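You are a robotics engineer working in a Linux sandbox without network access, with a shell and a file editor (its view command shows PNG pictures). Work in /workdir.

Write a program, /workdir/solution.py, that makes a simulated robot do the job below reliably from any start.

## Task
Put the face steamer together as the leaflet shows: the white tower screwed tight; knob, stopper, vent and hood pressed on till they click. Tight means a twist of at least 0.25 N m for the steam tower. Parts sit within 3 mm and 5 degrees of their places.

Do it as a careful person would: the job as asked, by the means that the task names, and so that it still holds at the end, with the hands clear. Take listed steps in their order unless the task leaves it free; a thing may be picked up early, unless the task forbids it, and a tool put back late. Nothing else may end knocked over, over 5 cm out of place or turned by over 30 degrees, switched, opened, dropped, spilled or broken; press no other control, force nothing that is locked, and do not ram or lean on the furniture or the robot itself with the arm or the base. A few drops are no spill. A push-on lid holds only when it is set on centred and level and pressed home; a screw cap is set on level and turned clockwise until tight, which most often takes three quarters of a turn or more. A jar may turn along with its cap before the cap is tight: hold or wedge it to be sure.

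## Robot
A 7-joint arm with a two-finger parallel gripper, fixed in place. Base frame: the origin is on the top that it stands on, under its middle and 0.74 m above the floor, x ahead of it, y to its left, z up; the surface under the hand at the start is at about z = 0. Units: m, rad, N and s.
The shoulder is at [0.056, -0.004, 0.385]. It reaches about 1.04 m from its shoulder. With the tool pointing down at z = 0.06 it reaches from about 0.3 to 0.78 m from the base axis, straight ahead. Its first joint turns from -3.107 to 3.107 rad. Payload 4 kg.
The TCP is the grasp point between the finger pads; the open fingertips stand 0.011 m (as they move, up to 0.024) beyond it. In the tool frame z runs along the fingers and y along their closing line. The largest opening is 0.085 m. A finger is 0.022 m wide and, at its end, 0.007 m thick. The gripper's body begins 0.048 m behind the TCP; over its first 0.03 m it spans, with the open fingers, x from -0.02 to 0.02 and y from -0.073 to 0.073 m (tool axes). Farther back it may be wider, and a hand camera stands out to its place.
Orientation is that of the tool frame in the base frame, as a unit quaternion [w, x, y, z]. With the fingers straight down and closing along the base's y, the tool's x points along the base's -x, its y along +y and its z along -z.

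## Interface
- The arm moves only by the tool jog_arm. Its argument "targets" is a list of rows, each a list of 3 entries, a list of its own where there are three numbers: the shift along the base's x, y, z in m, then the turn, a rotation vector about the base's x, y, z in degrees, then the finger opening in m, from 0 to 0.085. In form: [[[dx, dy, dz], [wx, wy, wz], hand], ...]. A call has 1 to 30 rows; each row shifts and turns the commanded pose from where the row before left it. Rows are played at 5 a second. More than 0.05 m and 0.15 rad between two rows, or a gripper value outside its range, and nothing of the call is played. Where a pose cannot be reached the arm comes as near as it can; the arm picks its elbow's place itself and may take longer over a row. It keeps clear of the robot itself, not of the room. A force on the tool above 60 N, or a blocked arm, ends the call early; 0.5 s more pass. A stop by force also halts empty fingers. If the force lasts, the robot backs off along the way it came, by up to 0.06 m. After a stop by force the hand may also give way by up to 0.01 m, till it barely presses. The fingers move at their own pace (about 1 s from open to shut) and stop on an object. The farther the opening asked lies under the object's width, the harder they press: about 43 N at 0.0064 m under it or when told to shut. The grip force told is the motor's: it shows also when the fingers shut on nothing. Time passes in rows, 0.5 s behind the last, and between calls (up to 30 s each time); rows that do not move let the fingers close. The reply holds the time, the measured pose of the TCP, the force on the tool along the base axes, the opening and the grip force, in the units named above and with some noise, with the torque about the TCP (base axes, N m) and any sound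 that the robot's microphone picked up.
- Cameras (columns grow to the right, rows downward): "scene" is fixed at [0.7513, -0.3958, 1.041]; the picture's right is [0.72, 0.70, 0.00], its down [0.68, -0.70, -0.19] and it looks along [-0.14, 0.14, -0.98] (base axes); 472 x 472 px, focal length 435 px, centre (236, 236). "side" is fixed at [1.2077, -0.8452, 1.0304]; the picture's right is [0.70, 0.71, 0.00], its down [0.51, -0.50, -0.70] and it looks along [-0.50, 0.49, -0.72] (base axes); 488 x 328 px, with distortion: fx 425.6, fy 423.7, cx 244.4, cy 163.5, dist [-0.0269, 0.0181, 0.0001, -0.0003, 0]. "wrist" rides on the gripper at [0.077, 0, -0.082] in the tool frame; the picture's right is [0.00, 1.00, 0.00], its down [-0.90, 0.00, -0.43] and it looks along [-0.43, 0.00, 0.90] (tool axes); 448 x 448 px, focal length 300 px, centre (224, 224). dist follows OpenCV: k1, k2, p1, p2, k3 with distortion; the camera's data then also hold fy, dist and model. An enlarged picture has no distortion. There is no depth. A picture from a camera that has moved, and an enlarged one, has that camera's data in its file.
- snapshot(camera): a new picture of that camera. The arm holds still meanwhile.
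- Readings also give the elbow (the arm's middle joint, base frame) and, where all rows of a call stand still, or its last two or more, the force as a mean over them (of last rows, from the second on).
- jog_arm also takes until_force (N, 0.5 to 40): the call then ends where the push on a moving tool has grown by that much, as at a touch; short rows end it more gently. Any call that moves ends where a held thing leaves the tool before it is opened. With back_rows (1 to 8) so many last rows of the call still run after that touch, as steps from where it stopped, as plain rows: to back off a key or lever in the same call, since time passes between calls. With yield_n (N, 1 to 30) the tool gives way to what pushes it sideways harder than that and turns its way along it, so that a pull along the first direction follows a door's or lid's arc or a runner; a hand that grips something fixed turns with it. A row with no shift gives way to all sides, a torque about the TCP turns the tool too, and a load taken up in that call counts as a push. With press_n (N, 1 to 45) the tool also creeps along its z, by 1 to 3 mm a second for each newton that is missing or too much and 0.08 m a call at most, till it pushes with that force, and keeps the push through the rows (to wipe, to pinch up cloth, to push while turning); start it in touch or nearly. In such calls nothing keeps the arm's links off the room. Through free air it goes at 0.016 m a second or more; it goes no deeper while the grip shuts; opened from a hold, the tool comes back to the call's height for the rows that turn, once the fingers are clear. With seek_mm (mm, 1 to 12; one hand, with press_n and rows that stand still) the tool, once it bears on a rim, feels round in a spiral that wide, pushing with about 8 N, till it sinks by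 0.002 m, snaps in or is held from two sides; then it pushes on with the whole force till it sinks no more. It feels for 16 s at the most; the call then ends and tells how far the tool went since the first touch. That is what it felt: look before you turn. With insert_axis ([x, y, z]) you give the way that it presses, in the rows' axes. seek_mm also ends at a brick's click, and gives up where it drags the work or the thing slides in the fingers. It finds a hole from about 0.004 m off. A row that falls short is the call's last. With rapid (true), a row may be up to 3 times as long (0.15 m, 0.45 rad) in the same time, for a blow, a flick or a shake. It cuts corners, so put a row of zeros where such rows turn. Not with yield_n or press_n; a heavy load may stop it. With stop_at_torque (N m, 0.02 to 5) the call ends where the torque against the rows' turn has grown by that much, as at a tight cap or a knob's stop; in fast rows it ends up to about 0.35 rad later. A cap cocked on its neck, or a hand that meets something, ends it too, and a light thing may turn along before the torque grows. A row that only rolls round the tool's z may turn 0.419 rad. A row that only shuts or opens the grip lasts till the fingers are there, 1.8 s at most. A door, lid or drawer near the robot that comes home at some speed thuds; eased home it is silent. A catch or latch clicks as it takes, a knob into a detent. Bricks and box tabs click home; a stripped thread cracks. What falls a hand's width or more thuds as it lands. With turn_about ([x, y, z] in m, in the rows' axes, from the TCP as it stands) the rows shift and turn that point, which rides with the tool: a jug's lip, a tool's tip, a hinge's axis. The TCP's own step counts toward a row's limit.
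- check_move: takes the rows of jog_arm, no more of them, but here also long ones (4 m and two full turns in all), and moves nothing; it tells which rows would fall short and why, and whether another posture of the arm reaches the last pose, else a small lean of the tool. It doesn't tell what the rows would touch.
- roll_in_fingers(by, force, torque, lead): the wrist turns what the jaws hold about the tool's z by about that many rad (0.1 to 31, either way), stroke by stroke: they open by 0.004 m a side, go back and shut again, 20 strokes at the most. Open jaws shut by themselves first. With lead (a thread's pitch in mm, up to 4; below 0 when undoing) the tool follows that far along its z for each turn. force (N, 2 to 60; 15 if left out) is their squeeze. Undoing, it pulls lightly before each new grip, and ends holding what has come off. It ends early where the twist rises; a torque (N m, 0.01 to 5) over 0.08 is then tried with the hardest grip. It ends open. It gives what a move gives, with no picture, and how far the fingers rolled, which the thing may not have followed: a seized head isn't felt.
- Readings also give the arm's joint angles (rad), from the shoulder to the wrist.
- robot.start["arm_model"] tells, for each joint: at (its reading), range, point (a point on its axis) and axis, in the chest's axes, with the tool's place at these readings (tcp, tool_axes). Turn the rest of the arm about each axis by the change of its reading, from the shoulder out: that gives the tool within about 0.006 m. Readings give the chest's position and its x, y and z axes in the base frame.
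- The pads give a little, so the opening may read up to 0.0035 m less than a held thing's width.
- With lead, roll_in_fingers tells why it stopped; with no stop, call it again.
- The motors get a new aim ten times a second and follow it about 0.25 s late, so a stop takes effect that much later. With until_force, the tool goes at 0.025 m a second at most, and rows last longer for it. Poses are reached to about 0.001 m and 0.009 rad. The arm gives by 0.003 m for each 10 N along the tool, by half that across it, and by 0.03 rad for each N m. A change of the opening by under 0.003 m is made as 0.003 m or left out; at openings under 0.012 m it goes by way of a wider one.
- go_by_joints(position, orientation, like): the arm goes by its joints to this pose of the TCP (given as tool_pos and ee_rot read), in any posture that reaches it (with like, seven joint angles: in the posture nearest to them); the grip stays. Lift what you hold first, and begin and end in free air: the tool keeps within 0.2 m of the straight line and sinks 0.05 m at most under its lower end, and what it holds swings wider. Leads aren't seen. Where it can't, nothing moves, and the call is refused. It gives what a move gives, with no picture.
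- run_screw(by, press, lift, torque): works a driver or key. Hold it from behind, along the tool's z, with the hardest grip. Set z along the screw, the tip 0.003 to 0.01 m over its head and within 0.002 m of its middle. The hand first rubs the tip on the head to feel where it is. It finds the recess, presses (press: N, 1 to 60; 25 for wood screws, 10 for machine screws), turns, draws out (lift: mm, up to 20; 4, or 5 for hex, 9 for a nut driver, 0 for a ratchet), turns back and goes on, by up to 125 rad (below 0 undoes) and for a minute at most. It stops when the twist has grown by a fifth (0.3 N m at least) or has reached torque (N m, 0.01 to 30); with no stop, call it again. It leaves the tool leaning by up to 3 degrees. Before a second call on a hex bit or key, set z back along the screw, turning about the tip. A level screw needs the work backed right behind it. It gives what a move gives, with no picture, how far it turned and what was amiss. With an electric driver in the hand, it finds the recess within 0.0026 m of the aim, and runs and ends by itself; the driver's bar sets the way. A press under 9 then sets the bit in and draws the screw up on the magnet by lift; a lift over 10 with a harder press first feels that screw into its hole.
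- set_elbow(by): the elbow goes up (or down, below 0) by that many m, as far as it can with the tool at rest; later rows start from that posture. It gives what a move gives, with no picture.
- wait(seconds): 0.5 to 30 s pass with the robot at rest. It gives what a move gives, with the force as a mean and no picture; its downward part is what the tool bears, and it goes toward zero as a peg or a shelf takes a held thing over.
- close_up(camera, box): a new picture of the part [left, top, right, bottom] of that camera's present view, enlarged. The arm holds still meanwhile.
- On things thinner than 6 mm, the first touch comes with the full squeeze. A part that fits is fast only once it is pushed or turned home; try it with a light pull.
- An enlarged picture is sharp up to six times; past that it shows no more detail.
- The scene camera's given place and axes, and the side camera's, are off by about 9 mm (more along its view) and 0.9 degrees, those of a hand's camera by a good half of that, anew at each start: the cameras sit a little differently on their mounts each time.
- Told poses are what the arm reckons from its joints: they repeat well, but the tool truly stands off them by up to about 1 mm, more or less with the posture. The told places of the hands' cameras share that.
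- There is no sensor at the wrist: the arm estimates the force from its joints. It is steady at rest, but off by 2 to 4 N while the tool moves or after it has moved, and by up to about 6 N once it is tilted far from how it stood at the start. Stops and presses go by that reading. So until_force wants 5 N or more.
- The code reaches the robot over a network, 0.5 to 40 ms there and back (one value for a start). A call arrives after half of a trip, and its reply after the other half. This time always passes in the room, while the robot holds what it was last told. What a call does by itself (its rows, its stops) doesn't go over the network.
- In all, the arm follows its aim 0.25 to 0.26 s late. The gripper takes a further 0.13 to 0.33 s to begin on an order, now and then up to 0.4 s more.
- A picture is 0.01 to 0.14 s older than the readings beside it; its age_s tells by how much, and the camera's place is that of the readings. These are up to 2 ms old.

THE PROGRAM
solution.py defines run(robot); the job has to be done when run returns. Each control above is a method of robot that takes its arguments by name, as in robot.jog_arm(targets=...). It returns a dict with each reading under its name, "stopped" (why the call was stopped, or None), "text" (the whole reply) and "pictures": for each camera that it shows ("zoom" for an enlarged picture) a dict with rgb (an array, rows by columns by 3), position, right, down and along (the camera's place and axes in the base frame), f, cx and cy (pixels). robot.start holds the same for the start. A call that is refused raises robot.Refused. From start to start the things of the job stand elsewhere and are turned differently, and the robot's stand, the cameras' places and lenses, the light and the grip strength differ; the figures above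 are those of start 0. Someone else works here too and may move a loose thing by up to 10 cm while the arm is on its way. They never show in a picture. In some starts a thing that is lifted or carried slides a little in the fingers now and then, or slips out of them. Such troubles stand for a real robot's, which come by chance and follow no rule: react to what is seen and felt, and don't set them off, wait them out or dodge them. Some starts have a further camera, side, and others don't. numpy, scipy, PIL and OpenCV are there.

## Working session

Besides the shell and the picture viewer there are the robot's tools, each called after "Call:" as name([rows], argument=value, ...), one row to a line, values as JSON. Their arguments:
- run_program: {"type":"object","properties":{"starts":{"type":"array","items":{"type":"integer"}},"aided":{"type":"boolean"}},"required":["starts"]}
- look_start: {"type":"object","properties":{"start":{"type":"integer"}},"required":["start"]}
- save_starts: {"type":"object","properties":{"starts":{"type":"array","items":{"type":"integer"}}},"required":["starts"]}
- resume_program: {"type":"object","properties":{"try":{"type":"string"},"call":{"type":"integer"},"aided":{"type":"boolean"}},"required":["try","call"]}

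Start 0 reads:
time_s: 0.0
tool_pos: [0.3778, -0.391, 0.3242]
ee_rot: [0.001, 0.0, 1.0, 0.0]
contact_force: [0.0, 0.0, 0.0]
wrist_torque: [0.0, 0.0, 0.0]
finger_gap: 0.0852
grip_force: 0.1
joint angles: [-0.846, 0.525, 0.073, 1.422, -0.04, 1.196, -2.217]
elbow: [0.1961, -0.1621, 0.749]
chest position: [0.0, 0.0002, 0.3847]
chest axes: [[1.0, 0.0, 0.0], [0.0, 1.0, 0.0], [0.0, 0.0, 1.0]]
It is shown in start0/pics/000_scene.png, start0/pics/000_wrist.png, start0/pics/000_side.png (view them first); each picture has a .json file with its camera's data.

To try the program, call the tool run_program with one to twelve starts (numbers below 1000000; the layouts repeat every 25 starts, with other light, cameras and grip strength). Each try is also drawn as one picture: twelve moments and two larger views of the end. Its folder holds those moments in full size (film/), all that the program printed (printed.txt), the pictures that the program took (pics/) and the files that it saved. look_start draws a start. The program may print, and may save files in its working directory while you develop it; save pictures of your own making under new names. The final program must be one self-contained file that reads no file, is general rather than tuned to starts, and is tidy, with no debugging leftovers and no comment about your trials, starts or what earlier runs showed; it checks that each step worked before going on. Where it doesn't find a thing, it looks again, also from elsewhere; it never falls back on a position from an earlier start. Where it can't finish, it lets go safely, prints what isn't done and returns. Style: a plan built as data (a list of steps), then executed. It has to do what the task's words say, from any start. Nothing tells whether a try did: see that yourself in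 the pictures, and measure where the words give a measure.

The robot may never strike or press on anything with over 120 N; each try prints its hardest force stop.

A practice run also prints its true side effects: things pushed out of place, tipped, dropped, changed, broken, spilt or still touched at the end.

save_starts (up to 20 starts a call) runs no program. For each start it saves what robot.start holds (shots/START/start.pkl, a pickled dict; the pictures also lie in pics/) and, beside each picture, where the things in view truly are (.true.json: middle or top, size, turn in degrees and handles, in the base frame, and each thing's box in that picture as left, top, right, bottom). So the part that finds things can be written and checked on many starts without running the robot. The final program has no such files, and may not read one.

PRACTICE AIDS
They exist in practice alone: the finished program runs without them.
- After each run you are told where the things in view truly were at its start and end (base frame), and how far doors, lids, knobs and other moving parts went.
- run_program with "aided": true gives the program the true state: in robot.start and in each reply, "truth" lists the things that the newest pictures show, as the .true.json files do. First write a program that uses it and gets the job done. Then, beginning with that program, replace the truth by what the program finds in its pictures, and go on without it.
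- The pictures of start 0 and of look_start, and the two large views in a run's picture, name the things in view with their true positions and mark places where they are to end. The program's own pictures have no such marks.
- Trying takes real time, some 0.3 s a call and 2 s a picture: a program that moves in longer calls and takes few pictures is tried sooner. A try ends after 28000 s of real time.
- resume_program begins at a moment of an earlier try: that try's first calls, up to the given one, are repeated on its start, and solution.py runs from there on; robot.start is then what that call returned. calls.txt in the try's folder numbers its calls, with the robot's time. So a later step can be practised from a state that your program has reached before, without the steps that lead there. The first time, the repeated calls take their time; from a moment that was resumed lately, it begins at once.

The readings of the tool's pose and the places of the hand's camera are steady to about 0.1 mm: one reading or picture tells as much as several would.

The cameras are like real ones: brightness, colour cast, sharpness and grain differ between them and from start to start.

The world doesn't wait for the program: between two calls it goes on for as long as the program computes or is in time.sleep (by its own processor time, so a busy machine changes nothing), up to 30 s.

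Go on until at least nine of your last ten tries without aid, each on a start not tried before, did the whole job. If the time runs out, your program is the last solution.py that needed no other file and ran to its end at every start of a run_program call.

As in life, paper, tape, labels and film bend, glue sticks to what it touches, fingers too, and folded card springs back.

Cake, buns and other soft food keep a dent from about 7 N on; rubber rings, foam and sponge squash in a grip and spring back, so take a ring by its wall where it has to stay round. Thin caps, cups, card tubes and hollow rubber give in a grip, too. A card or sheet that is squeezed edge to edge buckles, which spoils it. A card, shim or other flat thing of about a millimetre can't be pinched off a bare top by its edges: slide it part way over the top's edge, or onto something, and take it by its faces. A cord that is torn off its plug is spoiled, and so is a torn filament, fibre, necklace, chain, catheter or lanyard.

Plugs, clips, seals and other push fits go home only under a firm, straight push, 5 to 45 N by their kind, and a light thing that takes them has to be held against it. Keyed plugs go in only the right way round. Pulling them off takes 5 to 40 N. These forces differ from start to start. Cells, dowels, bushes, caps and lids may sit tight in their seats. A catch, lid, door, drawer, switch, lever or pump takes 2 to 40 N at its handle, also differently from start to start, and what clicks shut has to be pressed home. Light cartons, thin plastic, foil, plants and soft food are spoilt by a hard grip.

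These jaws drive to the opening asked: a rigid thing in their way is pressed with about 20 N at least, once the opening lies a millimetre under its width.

```bash
cd /workdir; ls -laR . | head -50; cat start0/pics/*.json; nproc; python3 -c "import cv2, numpy, scipy; print(cv2.__version__, numpy.__version__, scipy.__version__)"
```

```text
.:
total 16
drwxr-xr-x  4 agent agent 4096 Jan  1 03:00 .
drwxr-xr-x 22 root  root  4096 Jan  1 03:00 ..
drwxr-xr-x  2 agent agent 4096 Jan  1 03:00 pics
drwxr-xr-x  3 agent agent 4096 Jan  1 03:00 start0

./pics:
total 8
drwxr-xr-x 2 agent agent 4096 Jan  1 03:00 .
drwxr-xr-x 4 agent agent 4096 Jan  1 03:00 ..

./start0:
total 12
drwxr-xr-x 3 agent agent 4096 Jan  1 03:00 .
drwxr-xr-x 4 agent agent 4096 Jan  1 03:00 ..
drwxr-xr-x 2 agent agent 4096 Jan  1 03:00 pics

./start0/pics:
total 744
drwxr-xr-x 2 agent agent   4096 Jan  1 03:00 .
drwxr-xr-x 3 agent agent   4096 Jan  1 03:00 ..
-rw-r--r-- 1 agent agent    197 Jan  1  1970 000_scene.json
-rw-r--r-- 1 agent agent 272893 Jan  1  1970 000_scene.png
-rw-r--r-- 1 agent agent    275 Jan  1  1970 000_side.json
-rw-r--r-- 1 agent agent 231252 Jan  1  1970 000_side.png
-rw-r--r-- 1 agent agent    196 Jan  1  1970 000_wrist.json
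-rw-r--r-- 1 agent agent 229571 Jan  1  1970 000_wrist.png
{"position": [0.7513, -0.3958, 1.041], "right": [0.7183, 0.6957, 0.0], "down": [0.6824, -0.7046, -0.1944], "along": [-0.1353, 0.1397, -0.9809], "f": 434.7, "cx": 236.0, "cy": 236.0, "age_s": 0.035}{"position": [1.2077, -0.8452, 1.0304], "right": [0.7022, 0.712, 0.0], "down": [0.5107, -0.5037, -0.6967], "along": [-0.496, 0.4893, -0.7173], "f": 425.6, "cx": 244.4, "cy": 163.5, "fy": 423.7, "dist": [-0.0269, 0.0181, 0.0001, -0.0003, 0], "model": "radial", "age_s": 0.038}{"position": [0.3008, -0.3908, 0.4056], "right": [-0.0012, 1.0, 0.0001], "down": [0.9024, 0.0011, 0.4311], "along": [0.4311, 0.0006, -0.9024], "f": 299.5, "cx": 224.0, "cy": 224.0, "age_s": 0.043}2
4.12.0 2.3.5 1.16.1
```

View /workdir/start0/pics/000_scene.png

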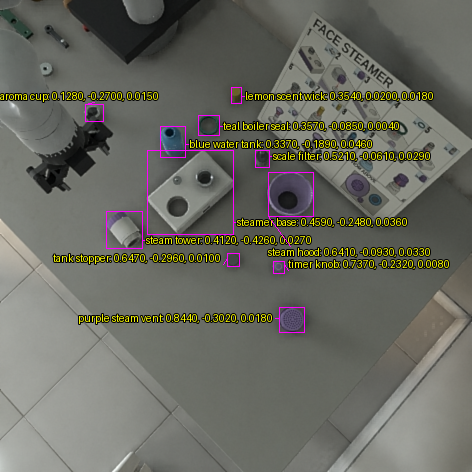

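View /workdir/start0/pics/000_wrist.png

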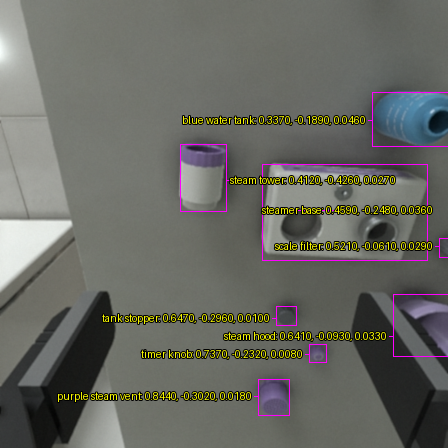

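View /workdir/start0/pics/000_side.png

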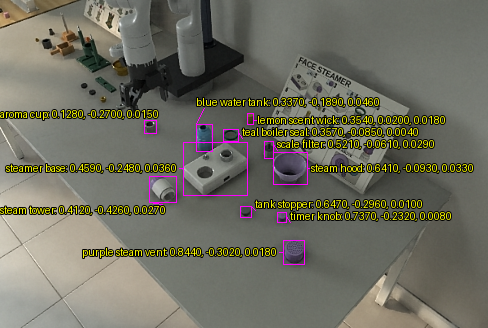

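```bash
cd /workdir; cat > solution.py <<'E'
import numpy as np
from PIL import Image
def run(robot):
    print({k:v for k,v in robot.start.items() if k!='pictures'})
    for i,(cam,box) in enumerate([('scene',[250,0,472,230]),('scene',[270,10,380,120]),('scene',[330,60,440,170]),('scene',[270,80,380,190]),('scene',[340,120,450,230]),('side',[275,50,420,195]),('side',[280,50,360,130]),('side',[340,65,420,145]),('side',[280,100,360,180]),('side',[330,115,410,195]),('scene',[140,140,240,240]),('side',[175,110,255,190])]):
        r=robot.close_up(camera=cam,box=box)
        print(r['text'], r['pictures']['zoom']['rgb'].shape)
E
```

```text
(no output)
```

Call:
run_program(starts=[0], aided=true)

```text
start 0: the program ran to its end; ended at 0 s after 12 calls; force stops 0; side effects: none; picture: runs/001_start0/film.png
truly, at the start (base frame, m): steamer base middle [0.459, -0.248, 0.036], turned -93.0 degrees; scale filter middle [0.521, -0.061, 0.029], turned -86.0 degrees; teal boiler seal middle [0.357, -0.085, 0.004], turned 75.0 degrees; aroma cup middle [0.128, -0.27, 0.015], turned -83.0 degrees; lemon scent wick middle [0.354, 0.02, 0.018], turned -33.0 degrees; blue water tank middle [0.337, -0.189, 0.046], turned 38.0 degrees; timer knob middle [0.737, -0.232, 0.008], turned 176.0 degrees; steam tower middle [0.412, -0.426, 0.027], turned -6.0 degrees; purple steam vent middle [0.844, -0.302, 0.018], turned -68.0 degrees; steam hood middle [0.641, -0.093, 0.033], turned -24.0 degrees; tank stopper middle [0.647, -0.296, 0.01], turned -42.0 degrees
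truly, at the end (base frame, m): steamer base middle [0.459, -0.248, 0.036], turned -93.0 degrees; scale filter middle [0.521, -0.061, 0.029], turned -86.0 degrees; teal boiler seal middle [0.357, -0.085, 0.004], turned 75.0 degrees; aroma cup middle [0.128, -0.27, 0.015], turned -83.0 degrees; lemon scent wick middle [0.354, 0.02, 0.018], turned -33.0 degrees; blue water tank middle [0.337, -0.189, 0.046], turned 38.0 degrees; timer knob middle [0.737, -0.232, 0.008], turned 176.0 degrees; steam tower middle [0.412, -0.426, 0.027], turned -6.0 degrees; purple steam vent middle [0.844, -0.302, 0.018], turned -68.0 degrees; steam hood middle [0.641, -0.093, 0.033], turned -24.0 degrees; tank stopper middle [0.647, -0.296, 0.01], turned -42.0 degrees
centre': [0.354, 0.02, 0.018], 'size': [0.025, 0.025, 0.036], 'yaw': -33.0, 'tilt': 0, 'foot_top_z': [0.0, 0.036]}, {'name': 'blue water tank', 'centre': [0.337, -0.189, 0.046], 'size': [0.05, 0.05, 0.092], 'yaw': 38.0, 'tilt': 0, 'foot_top_z': [0.0, 0.092]}, {'name': 'timer knob', 'centre': [0.737, -0.232, 0.008], 'size': [0.026, 0.026, 0.016], 'yaw': 176.0, 'tilt': 0, 'foot_top_z': [0.0, 0.016]}, {'name': 'steam tower', 'centre': [0.412, -0.426, 0.027], 'size': [0.054, 0.054, 0.074], 'yaw': -6.0, 'tilt': 91, 'foot_top_z': [-0.001, 0.054]}, {'name': 'purple steam vent', 'centre': [0.844, -0.302, 0.018], 'size': [0.058, 0.058, 0.035], 'yaw': -68.0, 'tilt': 0, 'foot_top_z': [0.0, 0.035]}, {'name': 'steam hood', 'centre': [0.641, -0.093, 0.033], 'size': [0.106, 0.106, 0.066], 'yaw': -24.0, 'tilt': 0, 'foot_top_z': [0.0, 0.066]}, {'name': 'tank stopper', 'centre': [0.647, -0.296, 0.01], 'size': [0.03, 0.03, 0.02], 'yaw': -42.0, 'tilt': 0, 'foot_top_z': [0.0, 0.02]}], 'arm_model': {'at': [-0.84683, 0.52447, 0.07295, 1.42175, -0.04032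, 1.19625, -2.21639], 'range': [[-3.05433, 3.05433], [-2.19911, 2.19911], [-3.05433, 3.05433], [0.03491, 2.53073], [-3.05433, 3.05433], [-2.04204, 2.04204], [-3.05433, 3.05433]], 'point': [[0.06, 0.0, -0.1283], [0.056, -0.0036, 0.0], [0.121, -0.0867, 0.1821], [0.1958, -0.1617, 0.364], [0.3177, -0.3127, 0.2876], [0.3772, -0.3913, 0.2489], [0.3776, -0.3911, 0.0815]], 'axis': [[0.0, 0.0, 1.0], [0.7491, 0.6624, 0.0], [-0.3317, 0.3751, -0.8656], [0.7889, 0.6134, -0.0365], [-0.5608, 0.743, 0.3654], [0.7984, 0.6021, 0.001], [-0.0012, -0.0002, 1.0]], 'slides': [False, False, False, False, False, False, False], 'tcp': [0.3778, -0.3911, -0.0606], 'tool_axes': [[-1.0, -0.0005, -0.0012], [-0.0005, 1.0, 0.0002], [0.0012, 0.0002, -1.0]]}}
2.05 times; it has an f, cx and cy of its own (472, 472, 3)
4.29 times; it has an f, cx and cy of its own (472, 472, 3)
4.29 times; it has an f, cx and cy of its own (472, 472, 3)
4.29 times; it has an f, cx and cy of its own (472, 472, 3)
4.29 times; it has an f, cx and cy of its own (472, 472, 3)
2.24 times; it has an f, cx and cy of its own (327, 488, 3)
4.05 times; it has an f, cx and cy of its own (327, 488, 3)
4.05 times; it has an f, cx and cy of its own (327, 488, 3)
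4.07 times; it has an f, cx and cy of its own (327, 488, 3)
4.06 times; it has an f, cx and cy of its own (327, 488, 3)
4.72 times; it has an f, cx and cy of its own (472, 472, 3)
4.07 times; it has an f, cx and cy of its own (327, 488, 3)
```

Call:
save_starts(starts=[0,1,2,3,4,5,6,7,8,9,10,11,12,13,14,15,16,17,18,19])

```text
shots/0: start.pkl, pics/000_scene.true.json, pics/000_wrist.true.json, pics/000_side.true.json
shots/1: start.pkl, pics/000_scene.true.json, pics/000_wrist.true.json, pics/000_side.true.json
shots/2: start.pkl, pics/000_scene.true.json, pics/000_wrist.true.json, pics/000_side.true.json
shots/3: start.pkl, pics/000_scene.true.json, pics/000_wrist.true.json, pics/000_side.true.json
shots/4: start.pkl, pics/000_scene.true.json, pics/000_wrist.true.json, pics/000_side.true.json
shots/5: start.pkl, pics/000_scene.true.json, pics/000_wrist.true.json, pics/000_side.true.json
shots/6: start.pkl, pics/000_scene.true.json, pics/000_wrist.true.json, pics/000_side.true.json
shots/7: start.pkl, pics/000_scene.true.json, pics/000_wrist.true.json, pics/000_side.true.json
shots/8: start.pkl, pics/000_scene.true.json, pics/000_wrist.true.json, pics/000_side.true.json
shots/9: start.pkl, pics/000_scene.true.json, pics/000_wrist.true.json, pics/000_side.true.json
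shots/10: start.pkl, pics/000_scene.true.json, pics/000_wrist.true.json, pics/000_side.true.json
shots/11: start.pkl, pics/000_scene.true.json, pics/000_wrist.true.json, pics/000_side.true.json
shots/12: start.pkl, pics/000_scene.true.json, pics/000_wrist.true.json, pics/000_side.true.json
shots/13: start.pkl, pics/000_scene.true.json, pics/000_wrist.true.json, pics/000_side.true.json
shots/14: start.pkl, pics/000_scene.true.json, pics/000_wrist.true.json, pics/000_side.true.json
shots/15: start.pkl, pics/000_scene.true.json, pics/000_wrist.true.json, pics/000_side.true.json
shots/16: start.pkl, pics/000_scene.true.json, pics/000_wrist.true.json, pics/000_side.true.json
shots/17: start.pkl, pics/000_scene.true.json, pics/000_wrist.true.json, pics/000_side.true.json
shots/18: start.pkl, pics/000_scene.true.json, pics/000_wrist.true.json, pics/000_side.true.json
shots/19: start.pkl, pics/000_scene.true.json, pics/000_wrist.true.json, pics/000_side.true.json
```

```bash
cd /workdir; ls -R runs/001_start0; cat runs/001_start0/printed.txt | head -c 5000; echo; cat shots/0/pics/000_scene.true.json
```

```text
runs/001_start0:
calls.txt
film
film.png
pics
printed.txt
solution.py

runs/001_start0/film:
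00_0s.png
01_0s.png
02_0s.png
03_0s.png
04_0s.png
05_0s.png
06_0s.png
07_0s.png
08_0s.png
09_0s.png
10_0s.png
11_0s.png

runs/001_start0/pics:
000_scene.json
000_scene.png
000_side.json
000_side.png
000_wrist.json
000_wrist.png
001_zoom.json
001_zoom.png
002_zoom.json
002_zoom.png
003_zoom.json
003_zoom.png
004_zoom.json
004_zoom.png
005_zoom.json
005_zoom.png
006_zoom.json
006_zoom.png
007_zoom.json
007_zoom.png
008_zoom.json
008_zoom.png
009_zoom.json
009_zoom.png
010_zoom.json
010_zoom.png
011_zoom.json
011_zoom.png
012_zoom.json
012_zoom.png
{'stopped': None, 'text': 'time_s: 0.0\ntool_pos: [0.3778, -0.391, 0.3242]\nee_rot: [0.001, 0.0, 1.0, 0.0]\ncontact_force: [0.0, 0.0, 0.0]\nwrist_torque: [0.0, 0.0, 0.0]\nfinger_gap: 0.0852\ngrip_force: 0.1\njoint angles: [-0.846, 0.525, 0.073, 1.422, -0.04, 1.196, -2.217]\nelbow: [0.1961, -0.1621, 0.749]\nchest position: [0.0, 0.0002, 0.3847]\nchest axes: [[1.0, 0.0, 0.0], [0.0, 1.0, 0.0], [0.0, 0.0, 1.0]]', 'time_s': 0.0, 'tool_pos': [0.3778, -0.391, 0.3242], 'ee_rot': [0.001, 0.0, 1.0, 0.0], 'contact_force': [0.0, 0.0, 0.0], 'wrist_torque': [0.0, 0.0, 0.0], 'finger_gap': 0.0852, 'grip_force': 0.1, 'joint angles': [-0.846, 0.525, 0.073, 1.422, -0.04, 1.196, -2.217], 'elbow': [0.1961, -0.1621, 0.749], 'chest position': [0.0, 0.0002, 0.3847], 'chest axes': [[1.0, 0.0, 0.0], [0.0, 1.0, 0.0], [0.0, 0.0, 1.0]], 'truth': [{'name': 'steamer base', 'centre': [0.459, -0.248, 0.036], 'size': [0.184, 0.112, 0.072], 'yaw': -93.0, 'tilt': 0, 'foot_top_z': [0.0, 0.072]}, {'name': 'scale filter', 'centre': [0.521, -0.061, 0.029], 'size': [0.032, 0.032, 0.058], 'yaw': -86.0, 'tilt': 0, 'foot_top_z': [0.0, 0.058]}, {'name': 'teal boiler seal', 'centre': [0.357, -0.085, 0.004], 'size': [0.054, 0.054, 0.008], 'yaw': 75.0, 'tilt': 0, 'foot_top_z':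 [0.0, 0.008]}, {'name': 'aroma cup', 'centre': [0.128, -0.27, 0.015], 'size': [0.04, 0.04, 0.03], 'yaw': -83.0, 'tilt': 0, 'foot_top_z': [0.0, 0.03]}, {'name': 'lemon scent wick', 'centre': [0.354, 0.02, 0.018], 'size': [0.025, 0.025, 0.036], 'yaw': -33.0, 'tilt': 0, 'foot_top_z': [0.0, 0.036]}, {'name': 'blue water tank', 'centre': [0.337, -0.189, 0.046], 'size': [0.05, 0.05, 0.092], 'yaw': 38.0, 'tilt': 0, 'foot_top_z': [0.0, 0.092]}, {'name': 'timer knob', 'centre': [0.737, -0.232, 0.008], 'size': [0.026, 0.026, 0.016], 'yaw': 176.0, 'tilt': 0, 'foot_top_z': [0.0, 0.016]}, {'name': 'steam tower', 'centre': [0.412, -0.426, 0.027], 'size': [0.054, 0.054, 0.074], 'yaw': -6.0, 'tilt': 91, 'foot_top_z': [-0.001, 0.054]}, {'name': 'purple steam vent', 'centre': [0.844, -0.302, 0.018], 'size': [0.058, 0.058, 0.035], 'yaw': -68.0, 'tilt': 0, 'foot_top_z': [0.0, 0.035]}, {'name': 'steam hood', 'centre': [0.641, -0.093, 0.033], 'size': [0.106, 0.106, 0.066], 'yaw': -24.0, 'tilt': 0, 'foot_top_z': [0.0, 0.066]}, {'name': 'tank stopper', 'centre': [0.647, -0.296, 0.01], 'size': [0.03, 0.03, 0.02], 'yaw': -42.0, 'tilt': 0, 'foot_top_z': [0.0, 0.02]}], 'arm_model': {'at': [-0.84683, 0.52447, 0.07295, 1.42175, -0.04032, 1.19625, -2.21639], 'range': [[-3.05433, 3.05433], [-2.19911, 2.19911], [-3.05433, 3.05433], [0.03491, 2.53073], [-3.05433, 3.05433], [-2.04204, 2.04204], [-3.05433, 3.05433]], 'point': [[0.06, 0.0, -0.1283], [0.056, -0.0036, 0.0], [0.121, -0.0867, 0.1821], [0.1958, -0.1617, 0.364], [0.3177, -0.3127, 0.2876], [0.3772, -0.3913, 0.2489], [0.3776, -0.3911, 0.0815]], 'axis': [[0.0, 0.0, 1.0], [0.7491, 0.6624, 0.0], [-0.3317, 0.3751, -0.8656], [0.7889, 0.6134, -0.0365], [-0.5608, 0.743, 0.3654], [0.7984, 0.6021, 0.001], [-0.0012, -0.0002, 1.0]], 'slides': [False, False,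 False, False, False, False, False], 'tcp': [0.3778, -0.3911, -0.0606], 'tool_axes': [[-1.0, -0.0005, -0.0012], [-0.0005, 1.0, 0.0002], [0.0012, 0.0002, -1.0]]}}
2.05 times; it has an f, cx and cy of its own (472, 472, 3)
4.29 times; it has an f, cx and cy of its own (472, 472, 3)
4.29 times; it has an f, cx and cy of its own (472, 472, 3)
4.29 times; it has an f, cx and cy of its own (472, 472, 3)
4.29 times; it has an f, cx and cy of its own (472, 472, 3)
2.24 times; it has an f, cx and cy of its own (327, 488, 3)
4.05 times; it has an f, cx and cy of its own (327, 488, 3)
4.05 times; it has an f, cx and cy of its own (327, 488, 3)
4.07 times; it has an f, cx and cy of its own (327, 488, 3)
4.06 times; it has an f, cx and cy of its own (327, 488, 3)
4.72 times; it has an f, cx and cy of its own (472, 472, 3)
4.07 times; it has an f, cx and cy of its own (327, 488, 3)

{"time_s": 0.0, "things": [{"name": "steamer base", "centre": [0.459, -0.248, 0.036], "size": [0.184, 0.112, 0.072], "yaw": -93.0, "tilt": 0, "foot_top_z": [0.0, 0.072], "box": [147, 150, 233, 234]}, {"name": "scale filter", "centre": [0.521, -0.061, 0.029], "size": [0.032, 0.032, 0.058], "yaw": -86.0, "tilt": 0, "foot_top_z": [0.0, 0.058], "box": [255, 150, 269, 167]}, {"name": "teal boiler seal", "centre": [0.357, -0.085, 0.004], "size": [0.054, 0.054, 0.008], "yaw": 75.0, "tilt": 0, "foot_top_z": [0.0, 0.008], "box": [198, 115, 219, 135]}, {"name": "aroma cup", "centre": [0.128, -0.27, 0.015], "size": [0.04, 0.04, 0.03], "yaw": -83.0, "tilt": 0, "foot_top_z": [0.0, 0.03], "box": [85, 104, 103, 121]}, {"name": "lemon scent wick", "centre": [0.354, 0.02, 0.018], "size": [0.025, 0.025, 0.036], "yaw": -33.0, "tilt": 0, "foot_top_z": [0.0, 0.036], "box": [231, 87, 241, 103]}, {"name": "blue water tank", "centre":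 [0.337, -0.189, 0.046], "size": [0.05, 0.05, 0.092], "yaw": 38.0, "tilt": 0, "foot_top_z": [0.0, 0.092], "box": [160, 126, 185, 157]}, {"name": "timer knob", "centre": [0.737, -0.232, 0.008], "size": [0.026, 0.026, 0.016], "yaw": 176.0, "tilt": 0, "foot_top_z": [0.0, 0.016], "box": [273, 261, 284, 273]}, {"name": "steam tower", "centre": [0.412, -0.426, 0.027], "size": [0.054, 0.054, 0.074], "yaw": -6.0, "tilt": 91, "foot_top_z": [-0.001, 0.054], "box": [106, 211, 142, 248]}, {"name": "purple steam vent", "centre": [0.844, -0.302, 0.018], "size": [0.058, 0.058, 0.035], "yaw": -68.0, "tilt": 0, "foot_top_z": [0.0, 0.035], "box": [279, 307, 304, 332]}, {"name": "steam hood", "centre": [0.641, -0.093, 0.033], "size": [0.106, 0.106, 0.066], "yaw": -24.0, "tilt": 0, "foot_top_z": [0.0, 0.066], "box": [268, 172, 313, 216]}, {"name": "tank stopper", "centre": [0.647, -0.296, 0.01], "size": [0.03, 0.03, 0.02], "yaw": -42.0, "tilt": 0, "foot_top_z": [0.0, 0.02], "box": [227, 253, 239, 266]}]}
```

View /workdir/runs/001_start0/film.png

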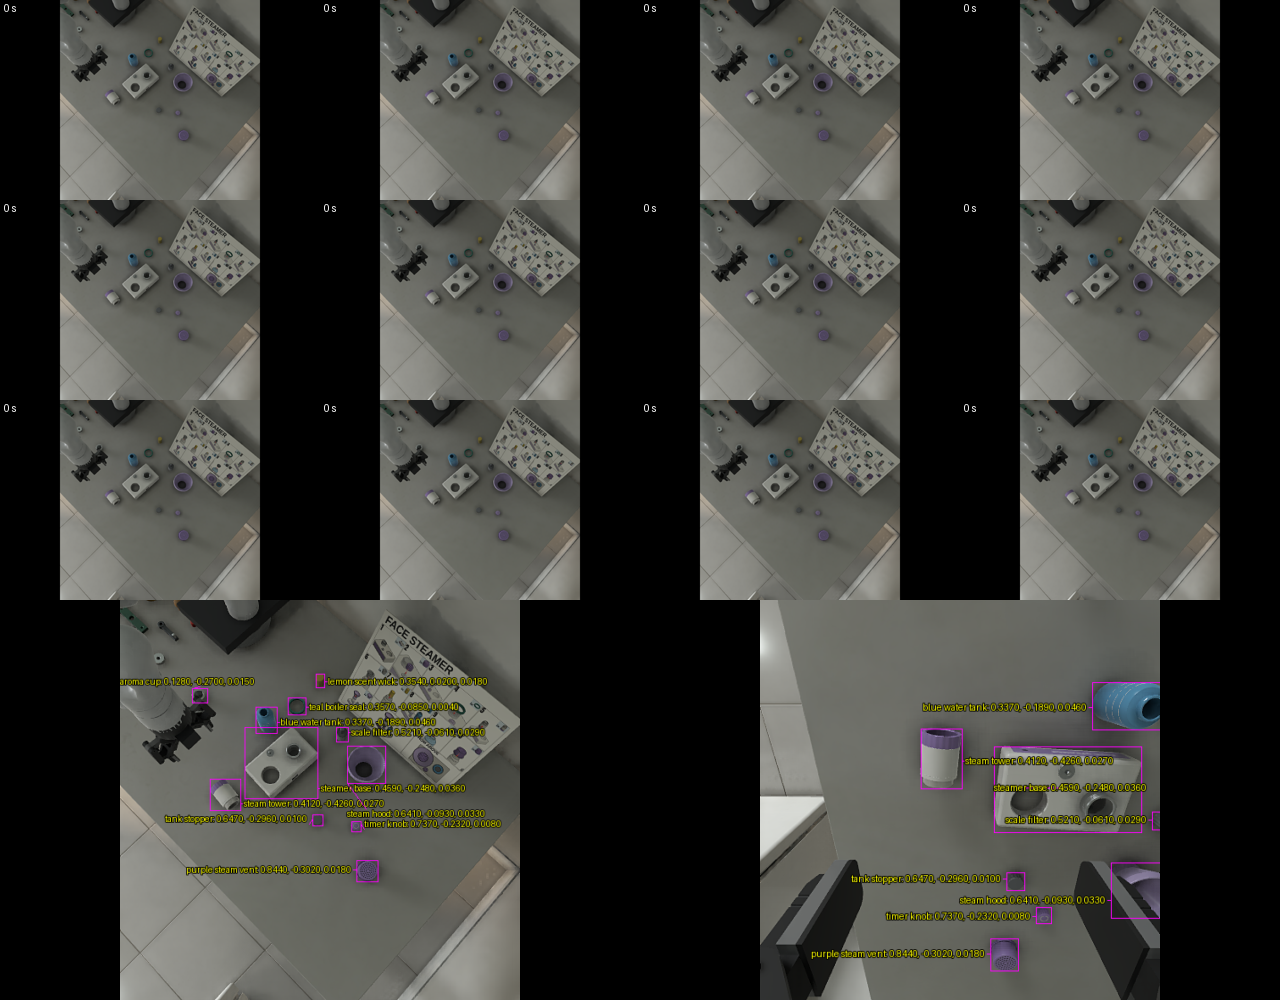

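```bash
cd /workdir; mkdir -p w; cat > w/mont.py <<'E'
import sys, numpy as np
from PIL import Image, ImageDraw
def mont(files,out,cols=3,scale=1.0,label=True):
    ims=[Image.open(f).convert('RGB') if isinstance(f,str) else Image.fromarray(f) for f in files]
    ims=[i.resize((int(i.width*scale),int(i.height*scale)),Image.LANCZOS) for i in ims]
    W=max(i.width for i in ims);H=max(i.height for i in ims)
    rows=(len(ims)+cols-1)//cols
    M=Image.new('RGB',(W*cols,H*rows))
    for k,i in enumerate(ims):
        M.paste(i,((k%cols)*W,(k//cols)*H))
        if label: ImageDraw.Draw(M).text(((k%cols)*W+3,(k//cols)*H+3),'/'.join(files[k].split('/')[-3:]) if isinstance(files[k],str) else str(k),fill=(255,255,0))
    M.save(out)
if __name__=='__main__':
    mont(sys.argv[4:],sys.argv[1],int(sys.argv[2]),float(sys.argv[3]))
E
P=runs/001_start0/pics; python3 w/mont.py w/a.png 2 1.6 $P/002_zoom.png $P/003_zoom.png $P/004_zoom.png $P/005_zoom.png;  python3 w/mont.py w/b.png 2 1.6 $P/007_zoom.png $P/008_zoom.png $P/009_zoom.png $P/010_zoom.png $P/011_zoom.png $P/012_zoom.png
```

```text
(no output)
```

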